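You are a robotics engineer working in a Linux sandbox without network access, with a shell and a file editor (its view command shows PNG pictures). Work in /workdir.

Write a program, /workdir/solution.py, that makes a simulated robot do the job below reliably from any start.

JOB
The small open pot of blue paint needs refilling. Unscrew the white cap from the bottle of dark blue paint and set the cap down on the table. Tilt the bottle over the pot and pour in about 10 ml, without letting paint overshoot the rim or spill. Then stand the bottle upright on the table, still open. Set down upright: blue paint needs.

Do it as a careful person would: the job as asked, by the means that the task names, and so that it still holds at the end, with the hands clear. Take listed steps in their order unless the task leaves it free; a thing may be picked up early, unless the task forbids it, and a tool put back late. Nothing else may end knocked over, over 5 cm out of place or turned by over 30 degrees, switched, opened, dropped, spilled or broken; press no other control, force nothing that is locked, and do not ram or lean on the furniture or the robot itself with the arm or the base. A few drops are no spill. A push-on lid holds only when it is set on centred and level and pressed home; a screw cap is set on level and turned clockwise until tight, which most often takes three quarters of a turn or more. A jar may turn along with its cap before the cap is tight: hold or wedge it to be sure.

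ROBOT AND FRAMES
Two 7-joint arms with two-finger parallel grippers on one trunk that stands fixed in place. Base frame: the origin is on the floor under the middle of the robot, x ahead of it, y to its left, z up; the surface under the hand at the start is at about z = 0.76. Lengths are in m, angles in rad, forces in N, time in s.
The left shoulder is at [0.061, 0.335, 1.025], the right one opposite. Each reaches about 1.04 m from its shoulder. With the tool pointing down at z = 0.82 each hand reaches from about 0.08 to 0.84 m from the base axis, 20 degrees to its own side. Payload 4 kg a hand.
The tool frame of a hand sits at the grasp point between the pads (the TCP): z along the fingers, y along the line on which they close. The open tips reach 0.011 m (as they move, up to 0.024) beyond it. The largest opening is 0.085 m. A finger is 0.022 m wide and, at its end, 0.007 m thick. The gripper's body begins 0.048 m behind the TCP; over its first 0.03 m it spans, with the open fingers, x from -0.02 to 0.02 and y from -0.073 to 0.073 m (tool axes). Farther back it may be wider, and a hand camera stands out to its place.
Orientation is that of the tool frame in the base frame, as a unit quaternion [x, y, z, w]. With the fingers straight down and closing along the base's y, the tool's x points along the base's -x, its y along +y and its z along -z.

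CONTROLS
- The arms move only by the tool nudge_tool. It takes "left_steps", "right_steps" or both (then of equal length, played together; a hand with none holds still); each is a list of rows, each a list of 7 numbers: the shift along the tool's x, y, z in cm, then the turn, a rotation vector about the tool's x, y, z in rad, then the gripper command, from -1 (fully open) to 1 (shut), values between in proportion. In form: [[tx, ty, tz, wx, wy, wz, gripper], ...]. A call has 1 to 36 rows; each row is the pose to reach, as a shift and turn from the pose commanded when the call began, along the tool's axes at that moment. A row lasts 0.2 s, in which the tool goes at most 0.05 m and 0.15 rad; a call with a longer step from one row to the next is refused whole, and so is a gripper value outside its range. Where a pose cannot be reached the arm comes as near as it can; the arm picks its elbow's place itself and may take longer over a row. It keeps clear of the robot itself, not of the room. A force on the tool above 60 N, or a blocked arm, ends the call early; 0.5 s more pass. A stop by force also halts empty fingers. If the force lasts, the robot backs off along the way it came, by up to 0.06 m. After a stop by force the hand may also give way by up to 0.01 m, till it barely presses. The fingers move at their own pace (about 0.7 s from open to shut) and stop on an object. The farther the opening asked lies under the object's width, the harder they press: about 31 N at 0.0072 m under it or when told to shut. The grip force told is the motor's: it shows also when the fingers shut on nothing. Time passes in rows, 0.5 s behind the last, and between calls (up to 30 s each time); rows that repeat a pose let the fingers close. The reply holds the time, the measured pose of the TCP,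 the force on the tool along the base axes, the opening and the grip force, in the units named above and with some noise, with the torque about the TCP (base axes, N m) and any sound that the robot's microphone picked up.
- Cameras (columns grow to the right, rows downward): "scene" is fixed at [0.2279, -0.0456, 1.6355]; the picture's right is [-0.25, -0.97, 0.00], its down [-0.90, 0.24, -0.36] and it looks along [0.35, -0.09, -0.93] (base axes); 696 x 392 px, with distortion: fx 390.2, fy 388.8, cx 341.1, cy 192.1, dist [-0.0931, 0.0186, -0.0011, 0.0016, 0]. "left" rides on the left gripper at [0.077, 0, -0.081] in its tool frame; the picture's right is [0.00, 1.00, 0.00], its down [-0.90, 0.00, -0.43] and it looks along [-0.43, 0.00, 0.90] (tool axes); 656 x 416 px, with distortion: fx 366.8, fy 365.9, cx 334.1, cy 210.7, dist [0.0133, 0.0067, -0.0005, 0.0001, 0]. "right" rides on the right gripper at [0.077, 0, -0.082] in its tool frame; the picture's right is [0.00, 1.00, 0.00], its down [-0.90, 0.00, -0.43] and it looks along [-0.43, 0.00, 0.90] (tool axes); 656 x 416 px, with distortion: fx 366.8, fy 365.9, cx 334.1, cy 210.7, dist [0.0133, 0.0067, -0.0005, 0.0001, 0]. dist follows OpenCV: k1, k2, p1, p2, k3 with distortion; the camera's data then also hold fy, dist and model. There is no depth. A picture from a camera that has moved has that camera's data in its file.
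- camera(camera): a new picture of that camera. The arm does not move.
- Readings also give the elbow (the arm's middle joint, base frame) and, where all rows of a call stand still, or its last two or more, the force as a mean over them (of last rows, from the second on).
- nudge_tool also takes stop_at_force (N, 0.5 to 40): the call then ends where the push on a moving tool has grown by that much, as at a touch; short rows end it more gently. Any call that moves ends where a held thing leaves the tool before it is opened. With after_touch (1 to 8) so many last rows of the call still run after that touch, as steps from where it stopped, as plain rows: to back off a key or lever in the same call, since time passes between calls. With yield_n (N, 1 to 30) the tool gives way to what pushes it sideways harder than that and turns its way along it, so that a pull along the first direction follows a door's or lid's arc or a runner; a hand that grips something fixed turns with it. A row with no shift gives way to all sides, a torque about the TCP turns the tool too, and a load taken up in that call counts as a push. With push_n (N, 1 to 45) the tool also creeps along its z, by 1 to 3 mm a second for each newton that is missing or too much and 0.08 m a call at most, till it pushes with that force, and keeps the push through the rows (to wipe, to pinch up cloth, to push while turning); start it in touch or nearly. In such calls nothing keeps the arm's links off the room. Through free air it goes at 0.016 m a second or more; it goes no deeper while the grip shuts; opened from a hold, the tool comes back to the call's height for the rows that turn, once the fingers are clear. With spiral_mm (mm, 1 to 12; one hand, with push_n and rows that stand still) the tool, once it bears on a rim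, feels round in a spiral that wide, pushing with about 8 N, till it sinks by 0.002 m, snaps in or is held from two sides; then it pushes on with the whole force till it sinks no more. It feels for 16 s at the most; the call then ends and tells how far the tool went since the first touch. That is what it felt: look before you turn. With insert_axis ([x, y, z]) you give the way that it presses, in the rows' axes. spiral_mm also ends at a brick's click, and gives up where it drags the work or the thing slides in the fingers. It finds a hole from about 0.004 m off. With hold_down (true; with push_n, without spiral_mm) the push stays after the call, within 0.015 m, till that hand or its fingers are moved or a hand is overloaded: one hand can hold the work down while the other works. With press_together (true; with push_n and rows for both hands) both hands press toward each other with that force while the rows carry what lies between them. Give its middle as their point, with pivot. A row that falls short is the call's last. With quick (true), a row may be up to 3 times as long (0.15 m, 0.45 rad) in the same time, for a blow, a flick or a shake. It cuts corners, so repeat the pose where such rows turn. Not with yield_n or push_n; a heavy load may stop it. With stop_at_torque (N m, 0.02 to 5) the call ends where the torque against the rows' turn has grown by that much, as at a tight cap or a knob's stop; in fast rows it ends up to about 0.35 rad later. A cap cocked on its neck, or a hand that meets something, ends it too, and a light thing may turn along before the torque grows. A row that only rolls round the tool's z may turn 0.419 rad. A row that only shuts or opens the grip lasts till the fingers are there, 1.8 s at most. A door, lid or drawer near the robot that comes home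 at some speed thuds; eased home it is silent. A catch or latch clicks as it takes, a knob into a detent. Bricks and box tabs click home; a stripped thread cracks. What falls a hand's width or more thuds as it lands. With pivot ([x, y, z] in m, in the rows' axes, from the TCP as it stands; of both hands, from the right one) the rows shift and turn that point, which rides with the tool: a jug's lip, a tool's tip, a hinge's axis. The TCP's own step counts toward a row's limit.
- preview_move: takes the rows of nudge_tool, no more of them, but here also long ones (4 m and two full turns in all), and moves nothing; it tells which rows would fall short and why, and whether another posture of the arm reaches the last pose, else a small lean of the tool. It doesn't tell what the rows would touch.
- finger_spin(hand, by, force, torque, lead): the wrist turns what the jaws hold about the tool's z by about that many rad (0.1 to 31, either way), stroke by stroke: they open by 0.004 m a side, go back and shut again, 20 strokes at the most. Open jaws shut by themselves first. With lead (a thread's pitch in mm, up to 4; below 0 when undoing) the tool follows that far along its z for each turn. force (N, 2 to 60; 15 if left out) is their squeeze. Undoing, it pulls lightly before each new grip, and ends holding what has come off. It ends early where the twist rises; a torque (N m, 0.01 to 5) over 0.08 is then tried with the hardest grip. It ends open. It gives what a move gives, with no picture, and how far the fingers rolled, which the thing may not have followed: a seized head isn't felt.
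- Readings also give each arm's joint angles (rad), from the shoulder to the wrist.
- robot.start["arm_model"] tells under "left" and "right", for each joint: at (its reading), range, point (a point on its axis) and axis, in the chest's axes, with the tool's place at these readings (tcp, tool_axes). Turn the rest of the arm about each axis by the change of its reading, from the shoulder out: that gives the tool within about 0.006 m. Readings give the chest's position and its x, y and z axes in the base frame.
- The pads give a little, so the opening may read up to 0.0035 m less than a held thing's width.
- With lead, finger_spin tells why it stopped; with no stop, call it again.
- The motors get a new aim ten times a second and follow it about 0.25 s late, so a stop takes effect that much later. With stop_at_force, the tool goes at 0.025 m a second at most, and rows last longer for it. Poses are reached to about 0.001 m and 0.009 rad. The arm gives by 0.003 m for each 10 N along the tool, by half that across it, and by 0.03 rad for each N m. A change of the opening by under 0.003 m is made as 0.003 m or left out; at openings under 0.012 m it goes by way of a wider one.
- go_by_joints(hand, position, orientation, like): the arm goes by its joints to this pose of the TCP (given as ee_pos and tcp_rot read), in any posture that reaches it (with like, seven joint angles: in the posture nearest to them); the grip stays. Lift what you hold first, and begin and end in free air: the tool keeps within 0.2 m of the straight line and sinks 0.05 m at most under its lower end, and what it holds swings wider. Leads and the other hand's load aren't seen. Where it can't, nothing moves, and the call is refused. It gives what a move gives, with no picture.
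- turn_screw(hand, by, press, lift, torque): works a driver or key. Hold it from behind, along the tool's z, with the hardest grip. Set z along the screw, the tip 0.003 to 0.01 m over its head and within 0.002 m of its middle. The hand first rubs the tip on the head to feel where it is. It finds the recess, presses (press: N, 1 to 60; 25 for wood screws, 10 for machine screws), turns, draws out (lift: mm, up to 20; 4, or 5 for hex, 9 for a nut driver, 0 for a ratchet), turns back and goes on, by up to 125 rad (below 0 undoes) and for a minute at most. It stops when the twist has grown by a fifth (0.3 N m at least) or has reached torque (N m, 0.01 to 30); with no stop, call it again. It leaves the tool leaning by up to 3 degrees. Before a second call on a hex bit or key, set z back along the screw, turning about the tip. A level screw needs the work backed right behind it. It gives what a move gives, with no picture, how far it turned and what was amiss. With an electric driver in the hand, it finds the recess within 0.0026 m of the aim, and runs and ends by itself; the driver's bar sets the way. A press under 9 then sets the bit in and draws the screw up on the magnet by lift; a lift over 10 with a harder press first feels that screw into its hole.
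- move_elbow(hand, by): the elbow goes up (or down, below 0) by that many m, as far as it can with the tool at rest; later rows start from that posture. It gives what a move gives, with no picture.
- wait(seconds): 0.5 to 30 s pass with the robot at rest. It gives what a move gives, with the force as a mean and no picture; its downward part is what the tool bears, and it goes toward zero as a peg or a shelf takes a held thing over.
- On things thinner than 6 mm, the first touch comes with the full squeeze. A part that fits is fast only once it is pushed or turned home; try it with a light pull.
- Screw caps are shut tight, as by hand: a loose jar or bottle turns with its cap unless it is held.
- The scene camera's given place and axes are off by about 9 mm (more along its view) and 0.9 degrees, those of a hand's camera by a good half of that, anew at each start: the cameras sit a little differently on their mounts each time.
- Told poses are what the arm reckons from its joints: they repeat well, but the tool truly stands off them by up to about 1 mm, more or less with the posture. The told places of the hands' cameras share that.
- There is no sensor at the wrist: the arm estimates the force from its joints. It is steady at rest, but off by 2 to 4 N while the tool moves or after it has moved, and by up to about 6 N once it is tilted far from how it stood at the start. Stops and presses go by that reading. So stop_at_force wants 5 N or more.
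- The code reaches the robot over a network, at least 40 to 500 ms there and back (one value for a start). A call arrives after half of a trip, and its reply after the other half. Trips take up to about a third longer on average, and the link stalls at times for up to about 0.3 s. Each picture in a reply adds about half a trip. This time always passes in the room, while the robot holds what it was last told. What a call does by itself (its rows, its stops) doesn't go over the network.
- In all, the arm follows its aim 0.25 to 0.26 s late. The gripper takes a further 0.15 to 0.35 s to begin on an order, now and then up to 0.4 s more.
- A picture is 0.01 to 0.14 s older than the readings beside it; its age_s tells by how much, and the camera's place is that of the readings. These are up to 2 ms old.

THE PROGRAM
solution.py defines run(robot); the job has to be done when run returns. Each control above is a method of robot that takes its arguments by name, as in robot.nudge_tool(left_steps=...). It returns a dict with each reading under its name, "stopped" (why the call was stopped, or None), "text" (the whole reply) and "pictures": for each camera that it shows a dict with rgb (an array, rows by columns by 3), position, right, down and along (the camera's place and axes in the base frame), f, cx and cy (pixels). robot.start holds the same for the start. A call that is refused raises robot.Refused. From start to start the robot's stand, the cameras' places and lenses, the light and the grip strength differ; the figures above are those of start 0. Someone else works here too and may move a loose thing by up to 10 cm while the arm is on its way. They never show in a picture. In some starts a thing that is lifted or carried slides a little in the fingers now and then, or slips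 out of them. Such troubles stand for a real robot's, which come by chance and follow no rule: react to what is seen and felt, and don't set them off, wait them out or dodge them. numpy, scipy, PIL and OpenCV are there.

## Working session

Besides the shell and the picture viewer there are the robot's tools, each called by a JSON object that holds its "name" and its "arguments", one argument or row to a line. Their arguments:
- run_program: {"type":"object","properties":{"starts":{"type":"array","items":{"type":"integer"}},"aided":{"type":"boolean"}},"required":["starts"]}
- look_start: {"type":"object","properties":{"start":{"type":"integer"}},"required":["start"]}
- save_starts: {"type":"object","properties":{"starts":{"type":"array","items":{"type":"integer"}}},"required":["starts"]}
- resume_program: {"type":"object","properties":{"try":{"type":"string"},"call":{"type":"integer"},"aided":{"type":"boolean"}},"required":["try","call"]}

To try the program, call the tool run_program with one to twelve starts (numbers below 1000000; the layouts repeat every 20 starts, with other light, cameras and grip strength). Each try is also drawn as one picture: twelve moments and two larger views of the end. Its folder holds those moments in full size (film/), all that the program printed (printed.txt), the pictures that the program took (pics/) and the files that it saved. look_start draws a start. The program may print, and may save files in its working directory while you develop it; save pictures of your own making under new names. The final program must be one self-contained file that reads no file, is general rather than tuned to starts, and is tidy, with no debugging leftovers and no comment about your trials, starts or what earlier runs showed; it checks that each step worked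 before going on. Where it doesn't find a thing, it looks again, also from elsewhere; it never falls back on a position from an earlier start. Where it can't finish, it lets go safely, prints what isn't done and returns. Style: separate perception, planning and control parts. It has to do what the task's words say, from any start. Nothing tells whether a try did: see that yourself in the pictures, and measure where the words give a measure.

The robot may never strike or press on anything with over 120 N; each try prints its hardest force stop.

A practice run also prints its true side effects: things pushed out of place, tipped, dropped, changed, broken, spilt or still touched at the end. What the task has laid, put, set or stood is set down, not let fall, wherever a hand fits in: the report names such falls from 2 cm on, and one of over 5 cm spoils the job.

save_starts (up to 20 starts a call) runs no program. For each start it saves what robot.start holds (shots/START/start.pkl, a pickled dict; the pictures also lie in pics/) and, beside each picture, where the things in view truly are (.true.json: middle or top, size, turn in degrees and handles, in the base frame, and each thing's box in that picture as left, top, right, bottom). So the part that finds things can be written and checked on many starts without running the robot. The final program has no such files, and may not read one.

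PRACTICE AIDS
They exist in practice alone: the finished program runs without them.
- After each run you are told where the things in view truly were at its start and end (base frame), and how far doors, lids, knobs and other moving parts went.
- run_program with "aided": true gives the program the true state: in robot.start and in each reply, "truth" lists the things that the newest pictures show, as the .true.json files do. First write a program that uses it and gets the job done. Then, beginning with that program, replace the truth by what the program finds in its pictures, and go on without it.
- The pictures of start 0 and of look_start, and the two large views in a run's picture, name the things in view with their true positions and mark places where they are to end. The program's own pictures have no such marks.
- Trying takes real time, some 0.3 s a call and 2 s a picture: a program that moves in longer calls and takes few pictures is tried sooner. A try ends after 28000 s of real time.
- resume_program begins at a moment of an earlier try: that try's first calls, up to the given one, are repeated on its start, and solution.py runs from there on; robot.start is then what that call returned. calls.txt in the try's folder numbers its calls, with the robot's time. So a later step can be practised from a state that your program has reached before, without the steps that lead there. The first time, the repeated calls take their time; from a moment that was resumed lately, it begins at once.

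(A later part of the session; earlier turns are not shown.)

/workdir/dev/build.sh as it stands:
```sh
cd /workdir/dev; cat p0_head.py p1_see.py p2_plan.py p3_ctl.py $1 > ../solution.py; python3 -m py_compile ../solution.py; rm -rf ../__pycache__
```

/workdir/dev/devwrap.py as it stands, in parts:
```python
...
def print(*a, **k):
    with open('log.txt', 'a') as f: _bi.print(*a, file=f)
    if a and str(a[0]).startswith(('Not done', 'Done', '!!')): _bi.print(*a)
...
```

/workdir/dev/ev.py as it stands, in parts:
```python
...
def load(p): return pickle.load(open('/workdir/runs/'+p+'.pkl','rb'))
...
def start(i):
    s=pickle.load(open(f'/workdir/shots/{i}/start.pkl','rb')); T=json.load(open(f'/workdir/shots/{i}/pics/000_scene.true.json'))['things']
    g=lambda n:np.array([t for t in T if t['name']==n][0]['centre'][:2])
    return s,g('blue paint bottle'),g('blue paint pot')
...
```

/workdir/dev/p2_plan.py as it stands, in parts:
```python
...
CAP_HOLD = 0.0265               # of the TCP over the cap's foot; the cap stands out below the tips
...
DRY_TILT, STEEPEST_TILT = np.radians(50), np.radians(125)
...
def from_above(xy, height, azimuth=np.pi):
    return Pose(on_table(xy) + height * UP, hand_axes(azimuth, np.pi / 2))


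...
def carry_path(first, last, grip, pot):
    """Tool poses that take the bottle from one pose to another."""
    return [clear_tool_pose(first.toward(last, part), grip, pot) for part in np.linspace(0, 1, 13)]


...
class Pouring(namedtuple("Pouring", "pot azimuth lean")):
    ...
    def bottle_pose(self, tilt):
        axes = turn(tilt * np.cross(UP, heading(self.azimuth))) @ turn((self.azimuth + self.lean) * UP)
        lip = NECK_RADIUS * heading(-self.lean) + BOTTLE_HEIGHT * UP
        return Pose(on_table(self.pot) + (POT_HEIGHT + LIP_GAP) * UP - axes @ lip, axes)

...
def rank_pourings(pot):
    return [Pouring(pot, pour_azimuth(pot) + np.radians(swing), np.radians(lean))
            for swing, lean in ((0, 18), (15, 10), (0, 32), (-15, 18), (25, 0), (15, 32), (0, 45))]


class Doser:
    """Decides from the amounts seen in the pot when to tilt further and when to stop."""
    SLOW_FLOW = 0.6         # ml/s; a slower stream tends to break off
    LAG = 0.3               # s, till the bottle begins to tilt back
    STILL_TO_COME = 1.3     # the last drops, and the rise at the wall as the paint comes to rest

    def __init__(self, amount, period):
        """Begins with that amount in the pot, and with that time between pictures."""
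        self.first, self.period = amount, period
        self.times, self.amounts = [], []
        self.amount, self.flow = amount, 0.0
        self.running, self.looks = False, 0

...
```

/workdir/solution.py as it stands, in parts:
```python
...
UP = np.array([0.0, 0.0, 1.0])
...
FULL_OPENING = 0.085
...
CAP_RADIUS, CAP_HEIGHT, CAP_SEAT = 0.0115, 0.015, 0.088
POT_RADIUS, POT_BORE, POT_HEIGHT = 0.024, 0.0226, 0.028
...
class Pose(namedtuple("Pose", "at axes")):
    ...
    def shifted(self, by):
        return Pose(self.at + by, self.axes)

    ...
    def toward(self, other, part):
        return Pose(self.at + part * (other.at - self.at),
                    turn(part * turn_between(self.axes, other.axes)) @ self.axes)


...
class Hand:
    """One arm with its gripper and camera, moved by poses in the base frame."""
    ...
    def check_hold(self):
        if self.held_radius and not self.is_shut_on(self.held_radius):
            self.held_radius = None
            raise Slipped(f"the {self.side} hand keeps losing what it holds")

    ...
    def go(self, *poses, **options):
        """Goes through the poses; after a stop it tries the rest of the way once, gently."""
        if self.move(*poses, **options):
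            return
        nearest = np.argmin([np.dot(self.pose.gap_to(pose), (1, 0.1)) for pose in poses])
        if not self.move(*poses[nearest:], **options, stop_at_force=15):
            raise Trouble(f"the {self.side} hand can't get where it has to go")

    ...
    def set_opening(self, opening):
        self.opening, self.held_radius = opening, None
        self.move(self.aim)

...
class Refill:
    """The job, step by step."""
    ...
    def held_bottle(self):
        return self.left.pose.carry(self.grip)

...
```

```bash
cd /workdir/runs; cat ../dev/g.sh; ls 010_start20* | head -30; grep -v "cam " 010_start20*/log.txt | cut -c1-200
```

```text
for d in "$@"; do echo "=== $d"; awk '/^#.* t=/{match($0,/t=[0-9.]+/); t=substr($0,RSTART+2,RLENGTH-2)} /GAUGE/{printf "%s:%s(%s) ", $3,$5,t} /Not done/{print}' $d/log.txt | sed 's/\.0:/:/g'; echo; done
c001.pkl
c004.pkl
c006.pkl
c008.pkl
c010.pkl
c013.pkl
c018.pkl
c021.pkl
c027.pkl
c030.pkl
c031.pkl
c036.pkl
c037.pkl
c038.pkl
c040.pkl
c041.pkl
c043.pkl
c044.pkl
c046.pkl
c047.pkl
c049.pkl
c050.pkl
c052.pkl
c053.pkl
c055.pkl
c056.pkl
c058.pkl
c059.pkl
c061.pkl
c062.pkl
      TRUE blue paint bottle (0.49, 0.0, 0.81) 0
      TRUE blue paint pot (0.49, -0.15, 0.774) 0
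      TRUE paint bottle cap (0.49, 0.0, 0.856) 0
== survey
    measure_mount_error [-0.7  1.1 -2.7]
    measure_mount_error [ 0.7 -4.6  7.4]
    find_pot ([ 492. -149.], 0.0125, 1.0000)
    find_pot ([ 488.  -150.2], 0.0126, 1.0000)
== search
    measure_mount_error [-0.7  1.1 -2.7]
    fit_bottle None
    wears_cap True
    fit_bottle ([490.9  -0.2 760. ] z[  0.   0. 100.], 0.9960)
    fit_bottle None
    find_bottle ([490.9  -0.2 760. ] z[  0.   0. 100.], 0.9960)
== take_bottle
#2 preview every row is in reach
#3 nudge_ left n=17 t=4.8 [491.2 130.  955.1] w=85.3 F [-0.3, -1.6, -1.7] q -0.51 0.92 -0.40 1.87 -1.13 1.23 2.64  
    measure_mount_error [-0.7  1.  -2.4]
    wears_cap True
    fit_bottle ([489.4   2.6 760. ] z[  0.   0. 100.], 1.0000)
#5 nudge_ left n=7 t=7.0 [489.  123.2 834.6] w=85.3 F [-1.1, 0.3, -1.2] q -0.47 1.20 -0.36 1.81 -1.12 1.15 2.85  
    wears_cap True
    fit_bottle ([490.2   2.3 760. ] z[  0.   0. 100.], 0.9961)
#7 nudge_ left n=4 t=8.7 [489.9  51.6 814.5] w=85.3 F [0.1, 1.1, -1.9] q -0.37 1.27 -0.44 1.81 -1.25 1.02 2.93  
    wears_cap True
    fit_bottle ([490.2   1.2 760. ] z[  0.   0. 100.], 0.9729)
#9 nudge_ left n=3 t=10.1 [490.1   0.7 805.3] w=85.3 F [0.5, 0.6, -2.5] q -0.28 1.31 -0.48 1.80 -1.35 0.95 2.98  
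    wears_cap True
    fit_bottle ([490.5   0.5 760. ] z[  0.   0. 100.], 0.8880)
#11 nudge_ left n=1 t=12.1 [490.2   1.4 805.4] w=34.0 F [0.6, 0.8, -2.3] q -0.28 1.31 -0.48 1.80 -1.35 0.95 2.98  
== remove_cap
#12 nudge_ right n=13 t=15.8 [489.8   1.  914.2] w=48.3 F [-1.4, -0.6, -0.5] q 0.15 0.92 -1.08 1.32 0.80 1.36 1.92  
#14 nudge_ right n=5 t=18.2 [490.2  -0.3 874.4] w=48.3 F [0.2, -0.6, 0.1] q 0.15 0.96 -1.05 1.38 0.84 1.27 1.89  
#15 nudge_ right n=1 t=20.1 [490.2  -0.4 874.5] w=22.4 F [-0.3, -1.1, 0.1] q 0.15 0.96 -1.05 1.38 0.84 1.27 1.89  
#16 finger right n=0 t=56.1 [489.4  -1.1 884.3] w=22.4 F [-1.9, -0.2, -0.2] q 0.13 0.96 -1.10 1.38 0.86 1.31 2.92 it has come off its thread and is still held [('fingers rolled', -7.33), ('strokes', 3
      TRUE blue paint bottle (0.49, -0.001, 0.81) 0
      TRUE paint bottle cap (0.49, 0.0, 0.866) 0
#17 nudge_ right n=5 t=57.6 [488.7  -1.3 906.6] w=22.4 F [-0.7, -1.9, 0.1] q 0.13 0.94 -1.12 1.35 0.84 1.35 2.94  
      TRUE paint bottle cap (0.489, 0.0, 0.888) 0
    wears_cap False
== set_cap_down
== place_cap
    rank_cap_places ([395. -90.], [620.  45.], [ 405. -130.], [ 405. -170.])
#19 preview every row is in reach
      TRUE paint bottle cap (0.489, 0.0, 0.887) 0
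#20 nudge_ right n=10 t=60.4 [394.9 -91.2 895.1] w=22.4 F [-0.7, -0.9, -0.4] q -0.02 0.63 -0.96 1.83 0.60 1.01 1.95  
      TRUE paint bottle cap (0.396, -0.091, 0.876) 0
#22 nudge_ right n=5 t=62.1 [393.9 -90.5 798.4] w=22.4 F [-1.8, -0.2, -1.0] q 0.09 0.78 -0.80 1.94 0.79 0.78 1.80  
      TRUE paint bottle cap (0.395, -0.09, 0.78) 0
#23 nudge_ right n=17 t=65.0 [394.8 -90.5 786.5] w=22.4 F [-1.5, -0.3, 0.2] q 0.11 0.80 -0.77 1.94 0.81 0.75 1.78 stopped in row 12 (right hand): the force on the tool changed by as much as was asked;
      TRUE paint bottle cap (0.396, -0.09, 0.768) 0
#24 wait left n=0 t=66.1 [489.8   1.2 806. ] w=34.0 F [-0.9, 0.7, -2.4] q -0.28 1.31 -0.48 1.80 -1.35 0.95 2.98  
#25 nudge_ right n=1 t=67.4 [394.9 -90.5 786.5] w=45.6 F [-1.7, -0.4, 0.2] q 0.11 0.80 -0.77 1.94 0.81 0.75 1.78  
      TRUE paint bottle cap (0.396, -0.09, 0.767) 0
#26 nudge_ right n=5 t=69.0 [394.7 -89.9 846.5] w=45.6 F [-0.4, -0.8, -0.1] q 0.04 0.70 -0.89 1.89 0.69 0.89 1.88  
    find_loose_cap ([395.1 -90.7 760. ] z[  0.   0. 100.], 1.0000)
== watch_pot
#28 preview every row is in reach
#29 nudge_ right n=18 t=73.5 [ 490.8 -242.9  810.8] w=85.3 F [-0.2, -0.6, -1.3] q -0.93 1.23 -0.93 1.78 -0.09 0.74 1.96  
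      TRUE blue paint bottle (0.49, -0.001, 0.811) 0
    measure_mount_error [ 1.  -4.4  7.4]
      TRUE blue paint bottle (0.49, -0.001, 0.81) 0
    measure_mount_error [ 0.8 -4.6  7.5]
    find_pot ([ 489.6 -149.2], 0.0137, 1.0000)
#32 preview every row is in reach
#33 nudge_ left n=15 t=77.5 [ 524.9 -117.8  833.7] w=33.7 F [-2.0, 0.2, 0.9] q 0.45 0.92 -0.09 1.30 -0.67 0.89 2.20  
      TRUE blue paint bottle (0.522, -0.121, 0.836) 49
== dose
#34 wait left n=0 t=78.5 [ 524.6 -118.   834.2] w=33.7 F [-1.9, 0.1, 1.0] q 0.45 0.92 -0.10 1.31 -0.67 0.89 2.20  
      TRUE blue paint bottle (0.521, -0.121, 0.836) 49
#35 wait left n=0 t=79.6 [ 524.6 -118.   834.1] w=33.7 F [-1.9, 0.0, 0.9] q 0.45 0.92 -0.10 1.31 -0.67 0.89 2.20  
#39 wait left n=0 t=81.0 [ 524.6 -118.   834.1] w=33.7 F [-1.9, 0.1, 1.0] q 0.45 0.92 -0.10 1.31 -0.67 0.89 2.20  
    GAUGE tilt 50.0 poured 0.04 est 0.04 flow 0.00 T 0.10
    measure_grip [-44.5  -0.    8.8] z[ 98.   0. -17.]
#42 nudge_ left n=1 t=82.2 [ 526.2 -116.5  832.3] w=33.7 F [-0.4, 0.0, 0.4] q 0.50 0.90 -0.06 1.32 -0.63 0.85 2.17  
      TRUE blue paint bottle (0.523, -0.12, 0.834) 53
    GAUGE tilt 54.0 poured -0.08 est -0.02 flow 0.00 T 0.10
    measure_grip [-44.5  -0.    8.8] z[ 98.   0. -17.]
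#45 nudge_ left n=1 t=83.3 [ 526.7 -115.4  830.1] w=33.7 F [-0.7, -0.1, 0.5] q 0.54 0.87 -0.02 1.35 -0.60 0.80 2.14  
      TRUE blue paint bottle (0.523, -0.118, 0.832) 57
      TRUE blue paint bottle (0.523, -0.119, 0.832) 57
    GAUGE tilt 58.0 poured -0.06 est -0.06 flow 0.02 T 0.10
    measure_grip [-44.5  -0.    8.8] z[ 98.   0. -17.]
#48 nudge_ left n=1 t=84.4 [ 529.1 -114.3  827.7] w=33.7 F [-1.7, -0.3, 0.0] q 0.59 0.86 0.02 1.36 -0.56 0.77 2.10  
      TRUE blue paint bottle (0.526, -0.118, 0.829) 61
      TRUE blue paint bottle (0.525, -0.118, 0.829) 61
    GAUGE tilt 62.0 poured 0.02 est 0.02 flow 0.07 T 0.10
    measure_grip [-44.5  -0.    8.8] z[ 98.   0. -17.]
#51 nudge_ left n=1 t=85.6 [ 529.5 -113.7  826. ] w=33.7 F [-1.1, 0.0, 0.3] q 0.65 0.85 0.06 1.38 -0.52 0.73 2.06  
      TRUE blue paint bottle (0.526, -0.117, 0.827) 65
    GAUGE tilt 66.0 poured 0.08 est 0.08 flow 0.05 T 0.10
    measure_grip [-44.5  -0.    8.8] z[ 98.   0. -17.]
#54 nudge_ left n=1 t=86.6 [ 530.3 -113.1  823.4] w=33.7 F [-0.9, 0.7, 0.9] q 0.71 0.84 0.10 1.40 -0.47 0.69 2.02  
      TRUE blue paint bottle (0.527, -0.116, 0.824) 69
      TRUE blue paint bottle (0.526, -0.117, 0.824) 69
    GAUGE tilt 70.0 poured 0.05 est 0.06 flow 0.00 T 0.10
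    measure_grip [-44.5  -0.    8.8] z[ 98.   0. -17.]
#57 nudge_ left n=1 t=87.7 [ 530.9 -112.3  820.8] w=33.7 F [-0.4, 1.0, 0.1] q 0.79 0.83 0.19 1.41 -0.47 0.67 2.00  
      TRUE blue paint bottle (0.527, -0.116, 0.821) 73
    GAUGE tilt 74.0 poured -0.00 est 0.02 flow 0.00 T 0.10
      TRUE blue paint bottle (0.526, -0.116, 0.821) 73
    measure_grip [-42.8  -0.2   7.7] z[ 98.  -0. -17.]
#60 nudge_ left n=1 t=88.8 [ 532.6 -111.6  820.9] w=33.7 F [0.4, -0.7, 0.0] q 0.86 0.83 0.25 1.42 -0.42 0.65 1.95  
      TRUE blue paint bottle (0.529, -0.115, 0.821) 77
      TRUE blue paint bottle (0.528, -0.115, 0.821) 77
    GAUGE tilt 78.0 poured 0.02 est 0.02 flow 0.02 T 0.10
    measure_grip [-42.8  -0.2   7.7] z[ 98.  -0. -17.]
#63 nudge_ left n=1 t=89.9 [ 532.2 -111.3  821.2] w=33.7 F [0.0, 0.3, -0.4] q 0.89 0.83 0.27 1.44 -0.40 0.62 1.93  
      TRUE blue paint bottle (0.528, -0.115, 0.821) 79
    GAUGE tilt 80.0 poured 0.10 est 0.10 flow 0.08 T 0.10
    measure_grip [-42.8  -0.2   7.7] z[ 98.  -0. -17.]
#66 nudge_ left n=1 t=91.0 [ 532.5 -111.8  821.6] w=33.7 F [1.5, 1.6, 0.3] q 0.93 0.83 0.31 1.43 -0.38 0.62 1.90  
      TRUE blue paint bottle (0.529, -0.115, 0.821) 81
      TRUE blue paint bottle (0.528, -0.115, 0.821) 81
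    GAUGE tilt 82.0 poured 0.01 est 0.06 flow 0.00 T 0.10
    measure_grip [-42.8  -0.2   7.7] z[ 98.  -0. -17.]
#69 nudge_ left n=1 t=92.2 [ 531.8 -112.   821.7] w=33.7 F [0.1, 1.8, 0.8] q 0.96 0.83 0.34 1.44 -0.35 0.61 1.87  
      TRUE blue paint bottle (0.528, -0.115, 0.821) 83
    GAUGE tilt 84.0 poured 0.08 est 0.08 flow 0.06 T 0.10
    measure_grip [-42.8  -0.2   7.7] z[ 98.  -0. -17.]
#72 nudge_ left n=1 t=93.4 [ 532.2 -112.1  821.9] w=33.7 F [-1.0, 1.7, 1.2] q 1.00 0.83 0.37 1.45 -0.33 0.59 1.84  
      TRUE blue paint bottle (0.528, -0.115, 0.821) 85
    GAUGE tilt 86.0 poured 0.01 est 0.04 flow 0.00 T 0.10
    measure_grip [-42.8  -0.2   7.7] z[ 98.  -0. -17.]
#75 nudge_ left n=1 t=94.5 [ 531.9 -112.3  821.8] w=33.7 F [-0.7, 2.3, 1.2] q 1.04 0.84 0.41 1.45 -0.30 0.60 1.81  
      TRUE blue paint bottle (0.528, -0.116, 0.821) 87
      TRUE blue paint bottle (0.528, -0.115, 0.821) 87
    GAUGE tilt 88.0 poured 0.14 est 0.14 flow 0.12 T 0.10
    measure_grip [-42.8  -0.2   7.7] z[ 98.  -0. -17.]
#78 nudge_ left n=1 t=95.5 [ 531.6 -112.3  822. ] w=33.7 F [-0.9, 1.9, 0.6] q 1.07 0.84 0.43 1.45 -0.29 0.59 1.78  
      TRUE blue paint bottle (0.528, -0.115, 0.821) 89
      TRUE blue paint bottle (0.528, -0.116, 0.821) 89
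    GAUGE tilt 90.0 poured -0.06 est 0.04 flow 0.00 T 0.10
    measure_grip [-42.8  -0.2   7.7] z[ 98.  -0. -17.]
#81 nudge_ left n=1 t=96.6 [ 531.6 -112.   821.4] w=33.7 F [-1.1, 1.4, 0.5] q 1.11 0.85 0.47 1.46 -0.27 0.58 1.75  
      TRUE blue paint bottle (0.528, -0.115, 0.82) 91
    GAUGE tilt 92.0 poured 0.00 est 0.00 flow 0.06 T 0.10
      TRUE blue paint bottle (0.527, -0.116, 0.82) 91
    measure_grip [-42.8  -0.2   7.7] z[ 98.  -0. -17.]
#84 nudge_ left n=1 t=97.6 [ 531.6 -112.3  822.3] w=33.7 F [-0.5, 1.0, 0.3] q 1.15 0.87 0.50 1.45 -0.24 0.59 1.72  
      TRUE blue paint bottle (0.528, -0.116, 0.821) 93
    GAUGE tilt 94.0 poured -0.85 est -0.43 flow 0.00 T 0.10
      TRUE blue paint bottle (0.527, -0.116, 0.821) 93
    GAUGE tilt 94.0 poured -0.93 est -0.85 flow 0.00 T 0.10
    GAUGE tilt 94.0 poured -0.79 est -0.82 flow 0.00 T 0.10
    GAUGE tilt 94.0 poured -0.84 est -0.84 flow 0.00 T 0.10
    GAUGE tilt 94.0 poured -0.58 est -0.84 flow 0.04 T 0.10
    GAUGE tilt 94.0 poured -0.41 est -0.47 flow 1.06 T 0.10
    GAUGE tilt 94.0 poured -0.29 est -0.30 flow 1.24 T 0.10
    GAUGE tilt 94.0 poured -0.06 est -0.16 flow 1.27 T 0.10
    GAUGE tilt 94.0 poured -0.11 est -0.05 flow 1.20 T 0.10
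    GAUGE tilt 94.0 poured -0.10 est 0.04 flow 1.13 T 0.10
    GAUGE tilt 94.0 poured 0.10 est 0.11 flow 1.13 T 0.10
    GAUGE tilt 94.0 poured 0.01 est 0.19 flow 1.02 T 0.10
    GAUGE tilt 94.0 poured 0.11 est 0.18 flow 0.96 T 0.10
    GAUGE tilt 94.0 poured 0.09 est 0.20 flow 0.92 T 0.10
    GAUGE tilt 94.0 poured 0.45 est 0.29 flow 0.94 T 0.10
    GAUGE tilt 94.0 poured 0.24 est 0.38 flow 0.92 T 0.10
    GAUGE tilt 94.0 poured 0.41 est 0.41 flow 0.84 T 0.10
    GAUGE tilt 94.0 poured 0.53 est 0.49 flow 0.78 T 0.10
    GAUGE tilt 94.0 poured 0.63 est 0.60 flow 0.75 T 0.10
    GAUGE tilt 94.0 poured 0.52 est 0.61 flow 0.67 T 0.10
    GAUGE tilt 94.0 poured 0.64 est 0.66 flow 0.63 T 0.10
    GAUGE tilt 94.0 poured 0.91 est 0.80 flow 0.67 T 0.10
    GAUGE tilt 94.0 poured 0.74 est 0.77 flow 0.67 T 0.10
    GAUGE tilt 94.0 poured 0.75 est 0.80 flow 0.66 T 0.10
    GAUGE tilt 94.0 poured 0.81 est 0.86 flow 0.62 T 0.10
    GAUGE tilt 94.0 poured 1.12 est 0.94 flow 0.66 T 0.10
    GAUGE tilt 94.0 poured 1.00 est 0.99 flow 0.64 T 0.10
    GAUGE tilt 94.0 poured 1.03 est 1.03 flow 0.61 T 0.10
    GAUGE tilt 94.0 poured 1.24 est 1.12 flow 0.59 T 0.10
    measure_grip [-42.8  -0.2   7.7] z[ 98.  -0. -17.]
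#115 nudge_ left n=1 t=102.1 [ 531.1 -112.2  822.7] w=33.7 F [0.1, 0.5, 0.3] q 1.18 0.87 0.53 1.47 -0.23 0.57 1.70  
      TRUE blue paint bottle (0.527, -0.116, 0.821) 94
    GAUGE tilt 95.5 poured 1.97 est 1.97 flow 0.43 T 0.10
    GAUGE tilt 95.5 poured 1.75 est 1.86 flow 0.00 T 0.10
    GAUGE tilt 95.5 poured 1.98 est 1.98 flow 0.05 T 0.10
    GAUGE tilt 95.5 poured 2.00 est 1.99 flow 0.14 T 0.10
    GAUGE tilt 95.5 poured 2.10 est 2.07 flow 0.48 T 0.10
    GAUGE tilt 95.5 poured 2.35 est 2.21 flow 1.05 T 0.10
    GAUGE tilt 95.5 poured 2.27 est 2.27 flow 0.84 T 0.10
    GAUGE tilt 95.5 poured 2.38 est 2.36 flow 0.87 T 0.10
    GAUGE tilt 95.5 poured 2.54 est 2.47 flow 0.93 T 0.10
    GAUGE tilt 95.5 poured 2.53 est 2.55 flow 0.88 T 0.10
    GAUGE tilt 95.5 poured 2.56 est 2.61 flow 0.80 T 0.10
    GAUGE tilt 95.5 poured 2.70 est 2.70 flow 0.81 T 0.10
    GAUGE tilt 95.5 poured 2.78 est 2.78 flow 0.81 T 0.10
    GAUGE tilt 95.5 poured 2.83 est 2.85 flow 0.81 T 0.10
    GAUGE tilt 95.5 poured 2.77 est 2.91 flow 0.78 T 0.10
    GAUGE tilt 95.5 poured 2.91 est 2.99 flow 0.79 T 0.10
    GAUGE tilt 95.5 poured 2.86 est 2.98 flow 0.71 T 0.10
    GAUGE tilt 95.5 poured 2.98 est 2.98 flow 0.64 T 0.10
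    GAUGE tilt 95.5 poured 3.25 est 3.05 flow 0.64 T 0.10
    GAUGE tilt 95.5 poured 3.16 est 3.15 flow 0.61 T 0.10
    GAUGE tilt 95.5 poured 3.19 est 3.19 flow 0.63 T 0.10
    GAUGE tilt 95.5 poured 3.36 est 3.29 flow 0.63 T 0.10
    GAUGE tilt 95.5 poured 3.28 est 3.34 flow 0.58 T 0.10
    measure_grip [-42.8  -0.2   7.7] z[ 98.  -0. -17.]
#140 nudge_ left n=1 t=105.9 [ 530.6 -112.9  823.6] w=33.7 F [0.8, 0.0, 0.9] q 1.20 0.88 0.55 1.46 -0.22 0.58 1.68  
      TRUE blue paint bottle (0.527, -0.116, 0.822) 96
    GAUGE tilt 97.0 poured 3.89 est 3.89 flow 0.38 T 0.10
    GAUGE tilt 97.0 poured 4.03 est 4.03 flow 1.46 T 0.10
    GAUGE tilt 97.0 poured 4.10 est 4.10 flow 1.06 T 0.10
    GAUGE tilt 97.0 poured 4.29 est 4.28 flow 1.30 T 0.10
    GAUGE tilt 97.0 poured 4.23 est 4.29 flow 0.96 T 0.10
    GAUGE tilt 97.0 poured 4.32 est 4.35 flow 0.84 T 0.10
    GAUGE tilt 97.0 poured 4.52 est 4.44 flow 0.87 T 0.10
    GAUGE tilt 97.0 poured 4.72 est 4.63 flow 1.06 T 0.10
    GAUGE tilt 97.0 poured 4.73 est 4.73 flow 1.05 T 0.10
    GAUGE tilt 97.0 poured 4.81 est 4.83 flow 1.02 T 0.10
    GAUGE tilt 97.0 poured 4.98 est 4.94 flow 1.05 T 0.10
    GAUGE tilt 97.0 poured 4.88 est 5.03 flow 1.00 T 0.10
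    GAUGE tilt 97.0 poured 4.91 est 5.09 flow 0.93 T 0.10
    GAUGE tilt 97.0 poured 4.98 est 5.05 flow 0.86 T 0.10
    GAUGE tilt 97.0 poured 5.22 est 5.14 flow 0.87 T 0.10
    GAUGE tilt 97.0 poured 5.15 est 5.16 flow 0.83 T 0.10
    GAUGE tilt 97.0 poured 5.20 est 5.23 flow 0.80 T 0.10
    GAUGE tilt 97.0 poured 5.32 est 5.30 flow 0.74 T 0.10
    GAUGE tilt 97.0 poured 5.49 est 5.40 flow 0.80 T 0.10
    GAUGE tilt 97.0 poured 5.30 est 5.42 flow 0.68 T 0.10
    GAUGE tilt 97.0 poured 5.46 est 5.46 flow 0.63 T 0.10
    GAUGE tilt 97.0 poured 5.61 est 5.56 flow 0.61 T 0.10
    GAUGE tilt 97.0 poured 5.83 est 5.68 flow 0.68 T 0.10
    GAUGE tilt 97.0 poured 5.64 est 5.65 flow 0.65 T 0.10
    GAUGE tilt 97.0 poured 5.74 est 5.74 flow 0.66 T 0.10
    GAUGE tilt 97.0 poured 5.90 est 5.90 flow 0.72 T 0.10
    GAUGE tilt 97.0 poured 6.10 est 5.98 flow 0.75 T 0.10
    GAUGE tilt 97.0 poured 6.69 est 6.06 flow 0.79 T 0.10
    GAUGE tilt 97.0 poured 6.74 est 6.27 flow 0.86 T 0.10
    GAUGE tilt 97.0 poured 7.01 est 6.86 flow 1.13 T 0.10
    GAUGE tilt 97.0 poured 7.21 est 7.11 flow 1.41 T 0.10
    GAUGE tilt 97.0 poured 7.10 est 7.29 flow 1.50 T 0.10
    GAUGE tilt 97.0 poured 7.13 est 7.35 flow 1.53 T 0.10
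    GAUGE tilt 97.0 poured 7.47 est 7.47 flow 1.61 T 0.10
    GAUGE tilt 97.0 poured 7.29 est 7.57 flow 1.55 T 0.10
    GAUGE tilt 97.0 poured 7.50 est 7.60 flow 1.55 T 0.10
    GAUGE tilt 97.0 poured 7.57 est 7.65 flow 1.50 T 0.10
    GAUGE tilt 97.0 poured 7.61 est 7.73 flow 1.46 T 0.10
    GAUGE tilt 97.0 poured 7.57 est 7.75 flow 1.15 T 0.10
    GAUGE tilt 97.0 poured 7.66 est 7.80 flow 0.93 T 0.10
    GAUGE tilt 97.0 poured 7.95 est 7.88 flow 0.89 T 0.10
    GAUGE tilt 97.0 poured 7.84 est 7.84 flow 0.80 T 0.10
    GAUGE tilt 97.0 poured 7.84 est 7.87 flow 0.71 T 0.10
    GAUGE tilt 97.0 poured 7.97 est 7.97 flow 0.67 T 0.10
    GAUGE tilt 97.0 poured 8.12 est 8.05 flow 0.69 T 0.10
    GAUGE tilt 97.0 poured 8.07 est 8.11 flow 0.69 T 0.10
    GAUGE tilt 97.0 poured 8.03 est 8.13 flow 0.60 T 0.10
    GAUGE tilt 97.0 poured 8.37 est 8.21 flow 0.60 T 0.10
#189 nudge_ left n=4 t=113.1 [ 530.5 -112.5  821.4] w=33.7 F [-0.1, 1.1, 0.1] q 0.74 0.83 0.13 1.40 -0.45 0.68 2.00  
      TRUE blue paint bottle (0.527, -0.116, 0.822) 71
#190 wait left n=0 t=116.7 [ 530.8 -112.2  821.1] w=33.7 F [0.0, 0.8, 0.3] q 0.74 0.83 0.13 1.40 -0.45 0.68 2.00  
      TRUE blue paint bottle (0.527, -0.115, 0.822) 71
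#191 wait left n=0 t=117.7 [ 530.8 -112.1  821.1] w=33.7 F [0.0, 0.8, 0.2] q 0.74 0.83 0.13 1.40 -0.45 0.68 2.00  
#192 wait left n=0 t=118.8 [ 530.8 -112.2  821.1] w=33.7 F [-0.1, 0.8, 0.2] q 0.74 0.83 0.13 1.40 -0.45 0.68 2.00  
      TRUE blue paint bottle (0.527, -0.116, 0.822) 71
      TRUE blue paint bottle (0.527, -0.115, 0.822) 71
#196 wait left n=0 t=120.2 [ 530.8 -112.2  821.1] w=33.7 F [0.0, 0.8, 0.2] q 0.74 0.83 0.13 1.40 -0.45 0.68 2.00  
      TRUE blue paint bottle (0.527, -0.116, 0.822) 71
!! dose 8.88
== lower_bottle
#197 nudge_ left n=4 t=121.6 [ 525.  -117.7  832.5] w=33.7 F [-1.3, -0.1, -0.7] q 0.45 0.92 -0.09 1.30 -0.67 0.89 2.20  
      TRUE blue paint bottle (0.522, -0.12, 0.835) 49
#198 preview every row is in reach
      TRUE blue paint bottle (0.522, -0.12, 0.834) 49
#199 nudge_ left n=13 t=124.8 [489.8   0.3 835.3] w=33.7 F [-1.2, -1.0, -3.1] q -0.30 1.25 -0.53 1.83 -1.33 0.92 2.93  
      TRUE blue paint bottle (0.49, 0.0, 0.84) 1
    measure_grip [-42.8  -0.2   7.7] z[ 98.  -0. -17.]
#201 nudge_ left n=5 t=126.5 [489.8   0.2 812.1] w=33.7 F [-0.4, -0.1, 0.7] q -0.30 1.30 -0.52 1.81 -1.33 0.92 2.96  
      TRUE blue paint bottle (0.49, 0.0, 0.817) 1
#202 nudge_ left n=14 t=128.8 [489.9   0.  805.5] w=33.7 F [-1.0, -0.2, 1.1] q -0.30 1.32 -0.52 1.80 -1.32 0.92 2.97 stopped in row 8 (left hand): the force on the tool changed by as much as was asked
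      TRUE blue paint bottle (0.49, -0.001, 0.81) 1
#203 wait left n=0 t=129.9 [489.9   0.  805.5] w=33.7 F [-0.9, -0.1, 1.0] q -0.30 1.32 -0.52 1.80 -1.32 0.92 2.97  
== leave_bottle
== release_bottle
#204 nudge_ left n=1 t=131.4 [489.8   0.  805.6] w=85.3 F [-0.6, 0.2, 0.2] q -0.30 1.32 -0.52 1.80 -1.32 0.92 2.96  
      TRUE blue paint bottle (0.489, -0.001, 0.81) 0
#205 nudge_ left n=12 t=134.4 [489.5 119.8 949. ] w=85.3 F [-0.5, -0.6, -4.3] q -0.52 0.94 -0.46 1.87 -1.11 1.18 2.64  
#206 nudge_ left n=1 t=135.2 [489.7 119.4 948.9] w=85.3 F [-0.4, -0.6, -4.4] q -0.52 0.95 -0.46 1.87 -1.11 1.18 2.64  
== search
    wears_cap True
    fit_bottle None
    wears_cap False
    fit_bottle ([488.6   0.9 760. ] z[  0.   0. 100.], 1.0000)
    wears_cap True
    fit_bottle None
    wears_cap False
    fit_bottle ([489.6 -11.8 760. ] z[  0.   0. 100.], 0.7639)
    find_bottle ([488.6   0.9 760. ] z[  0.   0. 100.], 1.0000)
#208 nudge_ right n=1 t=136.5 [ 491.3 -243.4  811. ] w=85.3 F [-0.3, 0.1, -1.0] q -0.93 1.22 -0.93 1.78 -0.09 0.74 1.96  
#209 nudge_ right n=4 t=137.9 [ 490.3 -242.9  940.2] w=85.3 F [-1.1, -0.3, -1.5] q -0.99 0.98 -1.07 1.76 -0.19 0.93 1.82  
Done: 8.9 ml poured.
```

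```bash
cd /workdir/runs; for d in 009_start* 010_start*; do echo "$d $(grep -h 'find_bottle\|find_loose_cap' $d/log.txt | sed 's/z\[[^]]*\]//; s/find_//; s/760\. *//' | tr -s ' ' | tr '\n' ' ') | $(grep measure_grip $d/log.txt | uniq | sed 's/measure_grip//' | tr -s ' ' | tr '\n' ' ')"; done; cat ../dev/t19.py | head -50
```

```text
009_start10  bottle ([586.4 48.3], 0.8921)  bottle ([589.6 52.2], 0.8478)  bottle ([591. 49.4], 0.7983)  bottle ([590.8 49.9], 0.6367)  bottle ([590.5 50.9], 0.6218)  bottle ([590.1 50.8], 0.5256)  loose_cap [514.9 -54.7]  |  mouth [ 59.4 -0.2 -10.7] tiltx -10.1 
009_start11  bottle ([536.4 51.6], 0.8562)  bottle ([537.8 42.3], 0.8649)  bottle ([540.2 50. ], 0.8053)  bottle ([539.2 52.6], 0.6030)  bottle ([539.5 52.9], 0.6769)  bottle ([539.8 52.5], 0.5865)  loose_cap [445.1 -41.5]  |  mouth [ 59.1 0.3 -10.2] tiltx -10.0 
009_start12  bottle ([588.3 49.6], 0.8628)  bottle ([587. 52.3], 0.8841)  bottle ([591. 51.], 0.6451)  bottle ([591.5 52.9], 0.5795)  bottle ([591.3 52.5], 0.6006)  bottle ([590.8 52.3], 0.5999)  loose_cap [489.1 -29. ]  |  mouth [58.5 -1.1 -9.1] tiltx -10.1 
009_start13  bottle ([540.3 49. ], 0.8586)  bottle ([537. 51.3], 0.8935)  bottle ([543.3 53.5], 0.6438)  bottle ([542.6 54.4], 0.5460)  bottle ([542. 53.5], 0.6261)  bottle ([541.5 52.5], 0.5808)  loose_cap [449. -40.]  |  mouth [59.7 -1.4 -9. ] tiltx -10.0 
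009_start14  bottle ([538. 49.8], 0.6977)  bottle ([541. 46.], 0.8803)  bottle ([541.2 50. ], 0.6391)  bottle ([540.4 50.5], 0.5440)  bottle ([540.5 51.9], 0.6107)  bottle ([540.6 52.2], 0.5276)  loose_cap [464.4 -54.8]  |  mouth [58.5 -0.7 -9.8] tiltx -10.2 
009_start15  bottle ([540. 46.5], 0.8593)  bottle ([539.1 45.9], 0.8796)  bottle ([541.6 50.9], 0.8183)  bottle ([540.6 51.3], 0.7050)  bottle ([539.9 51.1], 0.6709)  bottle ([538.7 48.5], 0.4816)  loose_cap [459.3 -55.1]  |  mouth [59.8 1.7 -9.7] tiltx -10.0  mouth [61.1 0.5 -9.2] tiltx -8.6  mouth [59.6 0.7 -9.9] tiltx -10.0 
009_start16  bottle ([537.4 47.9], 0.8036)  bottle ([538.5 49.6], 0.8759)  bottle ([542.1 49.7], 0.7891)  bottle ([541.5 51.1], 0.7048)  bottle ([541.2 50.9], 0.6005)  bottle ([540.8 50.6], 0.5080)  loose_cap [464.3 -54.7]  |  mouth [ 59.2 -0.5 -11.3] tiltx -9.9 
009_start17  bottle ([536.8 50.2], 0.8569)  bottle None  bottle ([540.4 50.5], 0.6797)  bottle ([539.8 51.8], 0.5769)  bottle ([539.9 51.7], 0.6070)  bottle ([539.4 51.3], 0.5257)  loose_cap [445.1 -39.2]  |  mouth [ 59.5 0.4 -10.3] tiltx -10.2  mouth [60.6 1.6 -9.8] tiltx -9.7 
009_start18  bottle ([540.2 48.2], 0.7981)  bottle None  bottle ([538.9 52.6], 0.7974)  bottle ([538.2 51. ], 0.5162)  bottle ([538.7 49.9], 0.5136)  bottle None  bottle ([538.4 51. ], 0.5130)  bottle ([538.9 52.4], 0.8104)  bottle ([538.4 50.5], 0.5062)  bottle ([538.5 50.7], 0.4887)  bottle None  bottle ([538.6 51.6], 0.5601)  bottle ([538.7 52.5], 0.8236)  bottle ([538.1 50.8], 0.5199)  bottle ([538.4 50.7], 0.5009)  bottle None  bottle ([538.6 51.4], 0.5390)  bottle ([538.7 52.4], 0.7988)  bottle ([538.5 50.5], 0.5099)  bottle ([538.5 52.4], 0.4595)  bottle None  bottle ([538.8 51.2], 0.5295)  bottle ([538.8 52.4], 0.7854)  bottle ([538.3 51. ], 0.5166)  bottle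 ([539.1 51.8], 0.4861)  bottle None  bottle ([538.4 51.4], 0.5470)  | 
009_start19  bottle ([541.1 52. ], 0.8805)  bottle ([540.5 50.7], 0.8906)  bottle ([538.5 52.9], 0.6892)  bottle ([538.8 53.6], 0.6254)  bottle ([539.3 52.8], 0.6512)  bottle ([539.7 51.5], 0.5401)  loose_cap [444.5 -39.6]  |  mouth [59.7 0.5 -8.7] tiltx -9.9 
009_start8  bottle ([538.9 49.9], 0.8767)  bottle ([535.1 50. ], 0.8952)  bottle ([541. 52.], 0.8153)  bottle ([540.4 54. ], 0.7770)  bottle ([540.2 52.8], 0.7577)  bottle ([540.1 51.4], 0.5555)  loose_cap [444. -39.4]  |  mouth [59.6 0. -8.5] tiltx -10.0 
009_start9  bottle ([486.8 -2.1], 0.8183)  bottle ([492.5 0. ], 0.7898)  bottle ([491.5 2.8], 0.7670)  bottle ([491.3 6.6], 0.6533)  bottle ([490.5 5.8], 0.5473)  bottle None  bottle ([490.5 1.9], 0.6340)  bottle ([491.7 2.4], 0.7833)  bottle ([491.3 6.3], 0.6670)  bottle ([490.3 5.9], 0.5338)  bottle None  bottle ([490.9 2.2], 0.6168)  bottle ([491.3 2.7], 0.7517)  bottle ([491.3 6.1], 0.6684)  bottle ([490.2 5.9], 0.5334)  bottle None  bottle ([490.8 2.6], 0.6099)  bottle ([491.4 2.6], 0.7751)  bottle ([491. 6.5], 0.6794)  bottle ([490.4 5.7], 0.5607)  bottle None  bottle ([490.4 2.3], 0.6095)  bottle ([491.4 2.7], 0.7991)  bottle ([491.4 6.5], 0.6763)  bottle ([490.5 5.9], 0.5728)  bottle None  bottle ([490.4 2.1], 0.6097)  | 
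010_start18  bottle ([540.4 48.4 ] , 0.9767)  loose_cap ([450. -46. ] , 1.0000)  bottle ([541.5 52.5 ] , 1.0000)  |  [-44.1 0. 9. ] z[ 98. 0. -17.]  [-43.9 -0.2 9.3] z[ 98. -0. -17.] 
010_start20  bottle ([490.9 -0.2 ] , 0.9960)  loose_cap ([395.1 -90.7 ] , 1.0000)  bottle ([488.6 0.9 ] , 1.0000)  |  [-44.5 -0. 8.8] z[ 98. 0. -17.]  [-42.8 -0.2 7.7] z[ 98. -0. -17.] 
010_start21  bottle ([587.7 51.6 ] , 0.9806)  loose_cap ([495.2 -41. ] , 1.0000)  bottle ([589. 53.1 ] , 1.0000)  |  [-43.9 -0. 8.8] z[ 98. 0. -17.] 
010_start22  bottle ([536.3 47.7 ] , 0.9921)  loose_cap ([464.6 -55.6 ] , 1.0000)  bottle ([545.6 50.9 ] , 1.0000)  |  [-44.3 0. 8.6] z[ 98. 0. -17.]  [-44.4 1.5 9.4] z[ 98. 0. -17.]  [-43.9 0.3 8.8] z[ 98. 0. -17.]  [-44.7 1.6 9.2] z[ 98. 0. -17.] 
010_start23  bottle ([489.9 -2.1 ] , 0.9921)  loose_cap ([ 414.9 -106.3 ] , 1.0000)  bottle ([491.2 2.2 ] , 1.0000)  |  [-44. 0. 8.9] z[ 98. 0. -17.]  [-42.4 0.1 9.7] z[ 98. 0. -17.]  [-44.1 0.4 9.3] z[ 99. 0. -16.] 
010_start9  bottle ([486.1 -1.1 ] , 0.9921)  loose_cap ([410.8 -99.4 ] , 1.0000)  bottle ([492.1 2.3 ] , 1.0000)  |  [-47.1 0.1 9.8] z[ 98. 0. -17.] 
__name__='x'
exec(open('t15.py').read())
rows={};t0=time.process_time()
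for i,h,v,b,p in pics():
    vis=v.shows(v.project(on_table(b)+0.1*UP))
    t=time.process_time(); s=find_bottle(v,True) if h in('left','right',3) else fit_bottle(v,True,standing(b+[0.005,-0.006])); t=time.process_time()-t
    so=find_bottle(v,False) if h in('left','right') else None
    if so and norm(so.pose.at[:2]-b)>0.02: print('  false open',i,h,so.pose.at*1000,so.merit,is_upright(so.pose))
    if s is None or not is_upright(s.pose) or norm(s.pose.at[:2]-b)>0.012: print('MISS',i,h,vis,s and (s.pose.at*1000,s.merit),t); continue
    l,sh,top=bottle_colours(v,s.pose); q=find_pot(v) if h in('left','right') else 1
    if q is None: print('nopot',i,h)
    rows.setdefault(h,[]).append([*(1000*(s.pose.at[:2]-b)),100*s.merit,100*sh.blueness,100*l.blueness,100*top.blueness,100*(top.light-sh.light),t*1000])
for h,r in rows.items(): r=np.array(r); print(h,len(r),'min',np.nanmin(r,0),'max',np.nanmax(r,0))
```

View /workdir/start0/pics/000_scene.png

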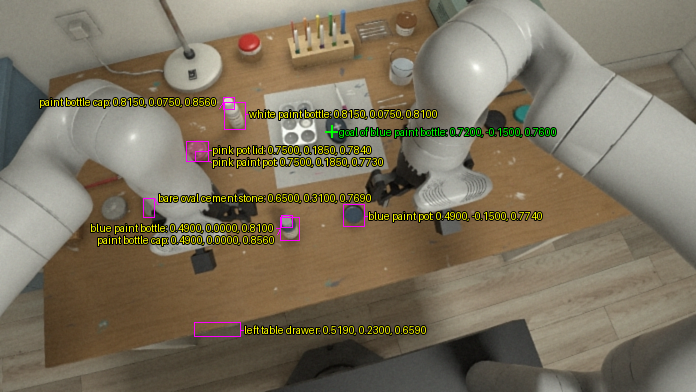

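```bash
cd /workdir; ls shots shots/0 shots/0/pics; python3 -c "
import json,glob
for i in (0,1,2):
    t=json.load(open(glob.glob(f'shots/{i}/pics/*scene*true.json')[0]))
    t=t if isinstance(t,list) else t.get('things',t)
    for x in t: print(i,{k:v for k,v in x.items() if k in('name','centre','size','top')})
"; ls runs/010_start20 | grep -v pkl; cat runs/010_start20/printed.txt
```

```text
shots:
0
1
10
11
12
13
14
15
16
17
18
19
2
3
4
5
6
7
8
9

shots/0:
pics
start.pkl

shots/0/pics:
000_left.json
000_left.png
000_left.true.json
000_right.json
000_right.png
000_right.true.json
000_scene.json
000_scene.png
000_scene.true.json
0 {'name': 'blue paint bottle', 'centre': [0.49, 0.0, 0.81], 'size': [0.034, 0.034, 0.1]}
0 {'name': 'blue paint pot', 'centre': [0.49, -0.15, 0.774], 'size': [0.048, 0.047, 0.028]}
0 {'name': 'craft table', 'top': [0.72, -0.15, 0.76], 'size': [1.46, 0.76]}
0 {'name': 'paint bottle cap', 'centre': [0.49, 0.0, 0.856], 'size': [0.023, 0.023, 0.015]}
0 {'name': 'small mixing cup', 'centre': [0.645, 0.195, 0.78], 'size': [0.048, 0.047, 0.04]}
0 {'name': 'bare oval cement stone', 'centre': [0.65, 0.31, 0.769], 'size': [0.053, 0.083, 0.018]}
0 {'name': 'pink pot lid', 'centre': [0.75, 0.185, 0.784], 'size': [0.054, 0.054, 0.01]}
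0 {'name': 'left table drawer', 'centre': [0.519, 0.23, 0.659]}
0 {'name': 'paint bottle cap', 'centre': [0.815, 0.075, 0.856], 'size': [0.023, 0.023, 0.015]}
0 {'name': 'pink paint pot', 'centre': [0.75, 0.185, 0.773], 'size': [0.046, 0.046, 0.025]}
0 {'name': 'wooden stirring stick', 'centre': [0.703, 0.27, 0.761], 'size': [0.114, 0.01, 0.002]}
0 {'name': 'teal pot lid', 'centre': [0.765, 0.26, 0.784], 'size': [0.054, 0.054, 0.01]}
0 {'name': 'white paint bottle', 'centre': [0.815, 0.075, 0.81], 'size': [0.034, 0.034, 0.1]}
0 {'name': 'teal paint pot', 'centre': [0.765, 0.26, 0.773], 'size': [0.046, 0.046, 0.025]}
1 {'name': 'blue paint bottle', 'centre': [0.59, 0.05, 0.81], 'size': [0.034, 0.034, 0.1]}
1 {'name': 'blue paint pot', 'centre': [0.59, -0.1, 0.774], 'size': [0.048, 0.047, 0.028]}
1 {'name': 'craft table', 'top': [0.82, -0.1, 0.76], 'size': [1.46, 0.76]}
1 {'name': 'paint bottle cap', 'centre': [0.59, 0.05, 0.856], 'size': [0.023, 0.023, 0.015]}
1 {'name': 'small mixing cup', 'centre': [0.745, 0.245, 0.78], 'size': [0.048, 0.047, 0.04]}
1 {'name': 'bare oval cement stone', 'centre': [0.75, 0.36, 0.769], 'size': [0.053, 0.083, 0.018]}
1 {'name': 'left table drawer', 'centre': [0.619, 0.28, 0.659]}
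1 {'name': 'wooden stirring stick', 'centre': [0.803, 0.32, 0.761], 'size': [0.114, 0.01, 0.002]}
2 {'name': 'blue paint bottle', 'centre': [0.54, 0.05, 0.81], 'size': [0.034, 0.034, 0.1]}
2 {'name': 'blue paint pot', 'centre': [0.54, -0.1, 0.774], 'size': [0.048, 0.047, 0.028]}
2 {'name': 'craft table', 'top': [0.77, -0.1, 0.76], 'size': [1.46, 0.76]}
2 {'name': 'paint bottle cap', 'centre': [0.54, 0.05, 0.856], 'size': [0.023, 0.023, 0.015]}
2 {'name': 'turntable plate', 'centre': [0.73, -0.37, 0.788]}
2 {'name': 'painting turntable', 'centre': [0.73, -0.37, 0.77], 'size': [0.112, 0.112, 0.02]}
2 {'name': 'small mixing cup', 'centre': [0.695, 0.245, 0.78], 'size': [0.048, 0.047, 0.04]}
2 {'name': 'cotton swab', 'centre': [0.791, -0.285, 0.762], 'size': [0.075, 0.005, 0.005]}
2 {'name': 'slate blue oval stone', 'centre': [0.778, -0.12, 0.77], 'size': [0.053, 0.083, 0.018]}
2 {'name': 'cotton swab', 'centre': [0.813, -0.285, 0.762], 'size': [0.075, 0.005, 0.005]}
2 {'name': 'black round stone', 'centre': [0.7, -0.53, 0.77], 'size': [0.062, 0.062, 0.02]}
2 {'name': 'paper towel', 'centre': [0.788, -0.088, 0.76]}
2 {'name': 'cotton swab', 'centre': [0.835, -0.285, 0.762], 'size': [0.075, 0.005, 0.005]}
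calls.txt
film
film.png
log.txt
pics
printed.txt
solution.py
!! dose 8.88
Done: 8.9 ml poured.
```

```bash
cd /workdir/dev; sed -i 's/STILL_TO_COME = 1.3 /STILL_TO_COME = 1.1 /' p2_plan.py
python3 - <<'E'
import pickle
ids={tuple(round(x,3) for x in pickle.load(open(f'../shots/{i}/start.pkl','rb'))['left_ee_pos']):i for i in range(20)}
print(len(ids))
open('ids.py','w').write('_IDS = %r\n'%ids)
E
cat > inject.py <<'E'

# ---- injected troubles (practice only)
_PLAN = {0: ('capdrop', 0.0), 1: ('capdrop', 0.6), 2: ('caplow',), 3: ('botdrop', 0), 4: ('bottle', 0.0, 0.1), 5: ('bottle', -0.08, -0.03),
         6: ('pot', 0, -0.1), 7: ('pot', -0.02, 0.075), 8: ('potlate', 0.06, -0.06), 9: ('bottle', 0.02, -0.085), 10: ('botdrop', 8), 11: ('bottle', 0.095, 0.0),
         12: ('pot', -0.09, 0), 13: ('pot', 0.09, 0.02), 14: ('potlate', -0.05, -0.05), 15: ('capdrop', 0.3), 16: ('botlast',), 17: ('bottle', -0.06, 0.07)}
_what = [None]
def _shove(job, xy, by, h, radius, back=True):
    r = job.right; home, op = r.aim, r.opening
    r.opening = FULL_OPENING
    print('== INJECT move', xy, by)
    az = np.pi
    r.travel(from_above(xy, h + 0.05, az), max(0.16, h + 0.05)); r.go(from_above(xy, h, az), stride=0.015)
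    r.set_opening(0); r.go(from_above(xy, h + 0.012, az), from_above(xy + by, h + 0.012, az), stride=0.008)
    r.go(from_above(xy + by, h + 0.0005, az), stride=0.003); r.set_opening(FULL_OPENING)
    r.go(from_above(xy + by, max(0.16, h + 0.05), az)); r.opening = op; r.travel(home, 0.16)
    print('== INJECT end')
def _drop(hand):
    print('== INJECT drop')
    hand.readings.update(hand.robot.nudge_tool(**{hand.side + '_steps': [[0, 0, 0, 0, 0, 0, -1 if hand.side == 'left' else -0.1]] * 3}))
    hand.readings.update(hand.robot.nudge_tool(**{hand.side + '_steps': [[0, 0, 0, 0, 0, 0, 1]]}))
    _what[0] = ('none',)
    hand.check_hold()
_survey = Refill.survey
def survey(s):
    _what[0] = w = _PLAN.get(_IDS.get(tuple(round(x, 3) for x in s.robot.start['left_ee_pos'])), ('none',))
    print('!! inject', w)
    _survey(s)
    if w[0] == 'bottle': _shove(s, np.round(s.bottle.at[:2] + 0.01, 2) * 0 + s.bottle.at[:2], np.array(w[1:]), CAP_SEAT + CAP_HOLD - 0.004, CAP_RADIUS)
    if w[0] == 'pot': _shove(s, s.pot, np.array(w[1:]), 0.026, POT_RADIUS)
Refill.survey = survey
_bring = Refill.bring_bottle_over_pot
def bring(s):
    w = _what[0]
    if w[0] == 'potlate':
        _what[0] = ('none',); _shove(s, s.pot, np.array(w[1:]), 0.026, POT_RADIUS)
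    if w[0] == 'botdrop':
        path = carry_path(s.held_bottle(), rank_pourings(s.pot)[0].bottle_pose(DRY_TILT), s.grip, s.pot)
        s.stands = False; s.left.go(*path[:w[1] + 1], stride=0.015); _drop(s.left)
    _bring(s)
Refill.bring_bottle_over_pot = bring
_travel = Hand.travel
def travel(h, pose, height):
    w = _what[0]
    if w and w[0] == 'capdrop' and h.held_radius == CAP_RADIUS:
        h.go(h.aim.toward(pose, w[1])); _drop(h)
    _travel(h, pose, height)
Hand.travel = travel
_feel = Hand.feel_down
def feel(h, z):
    w = _what[0]
    if w[0] == 'caplow' and h.side == 'right': h.go(h.aim.shifted(0.02 * UP)); _drop(h)
    if w[0] == 'botlast' and h.side == 'left': h.go(h.aim.shifted(0.01 * UP)); _drop(h)
    _feel(h, z)
Hand.feel_down = feel
E
sh build.sh "devwrap.py ids.py inject.py"; tail -3 ../solution.py
```

```text
20
    if w[0] == 'botlast' and h.side == 'left': h.go(h.aim.shifted(0.01 * UP)); _drop(h)
    _feel(h, z)
Hand.feel_down = feel
```

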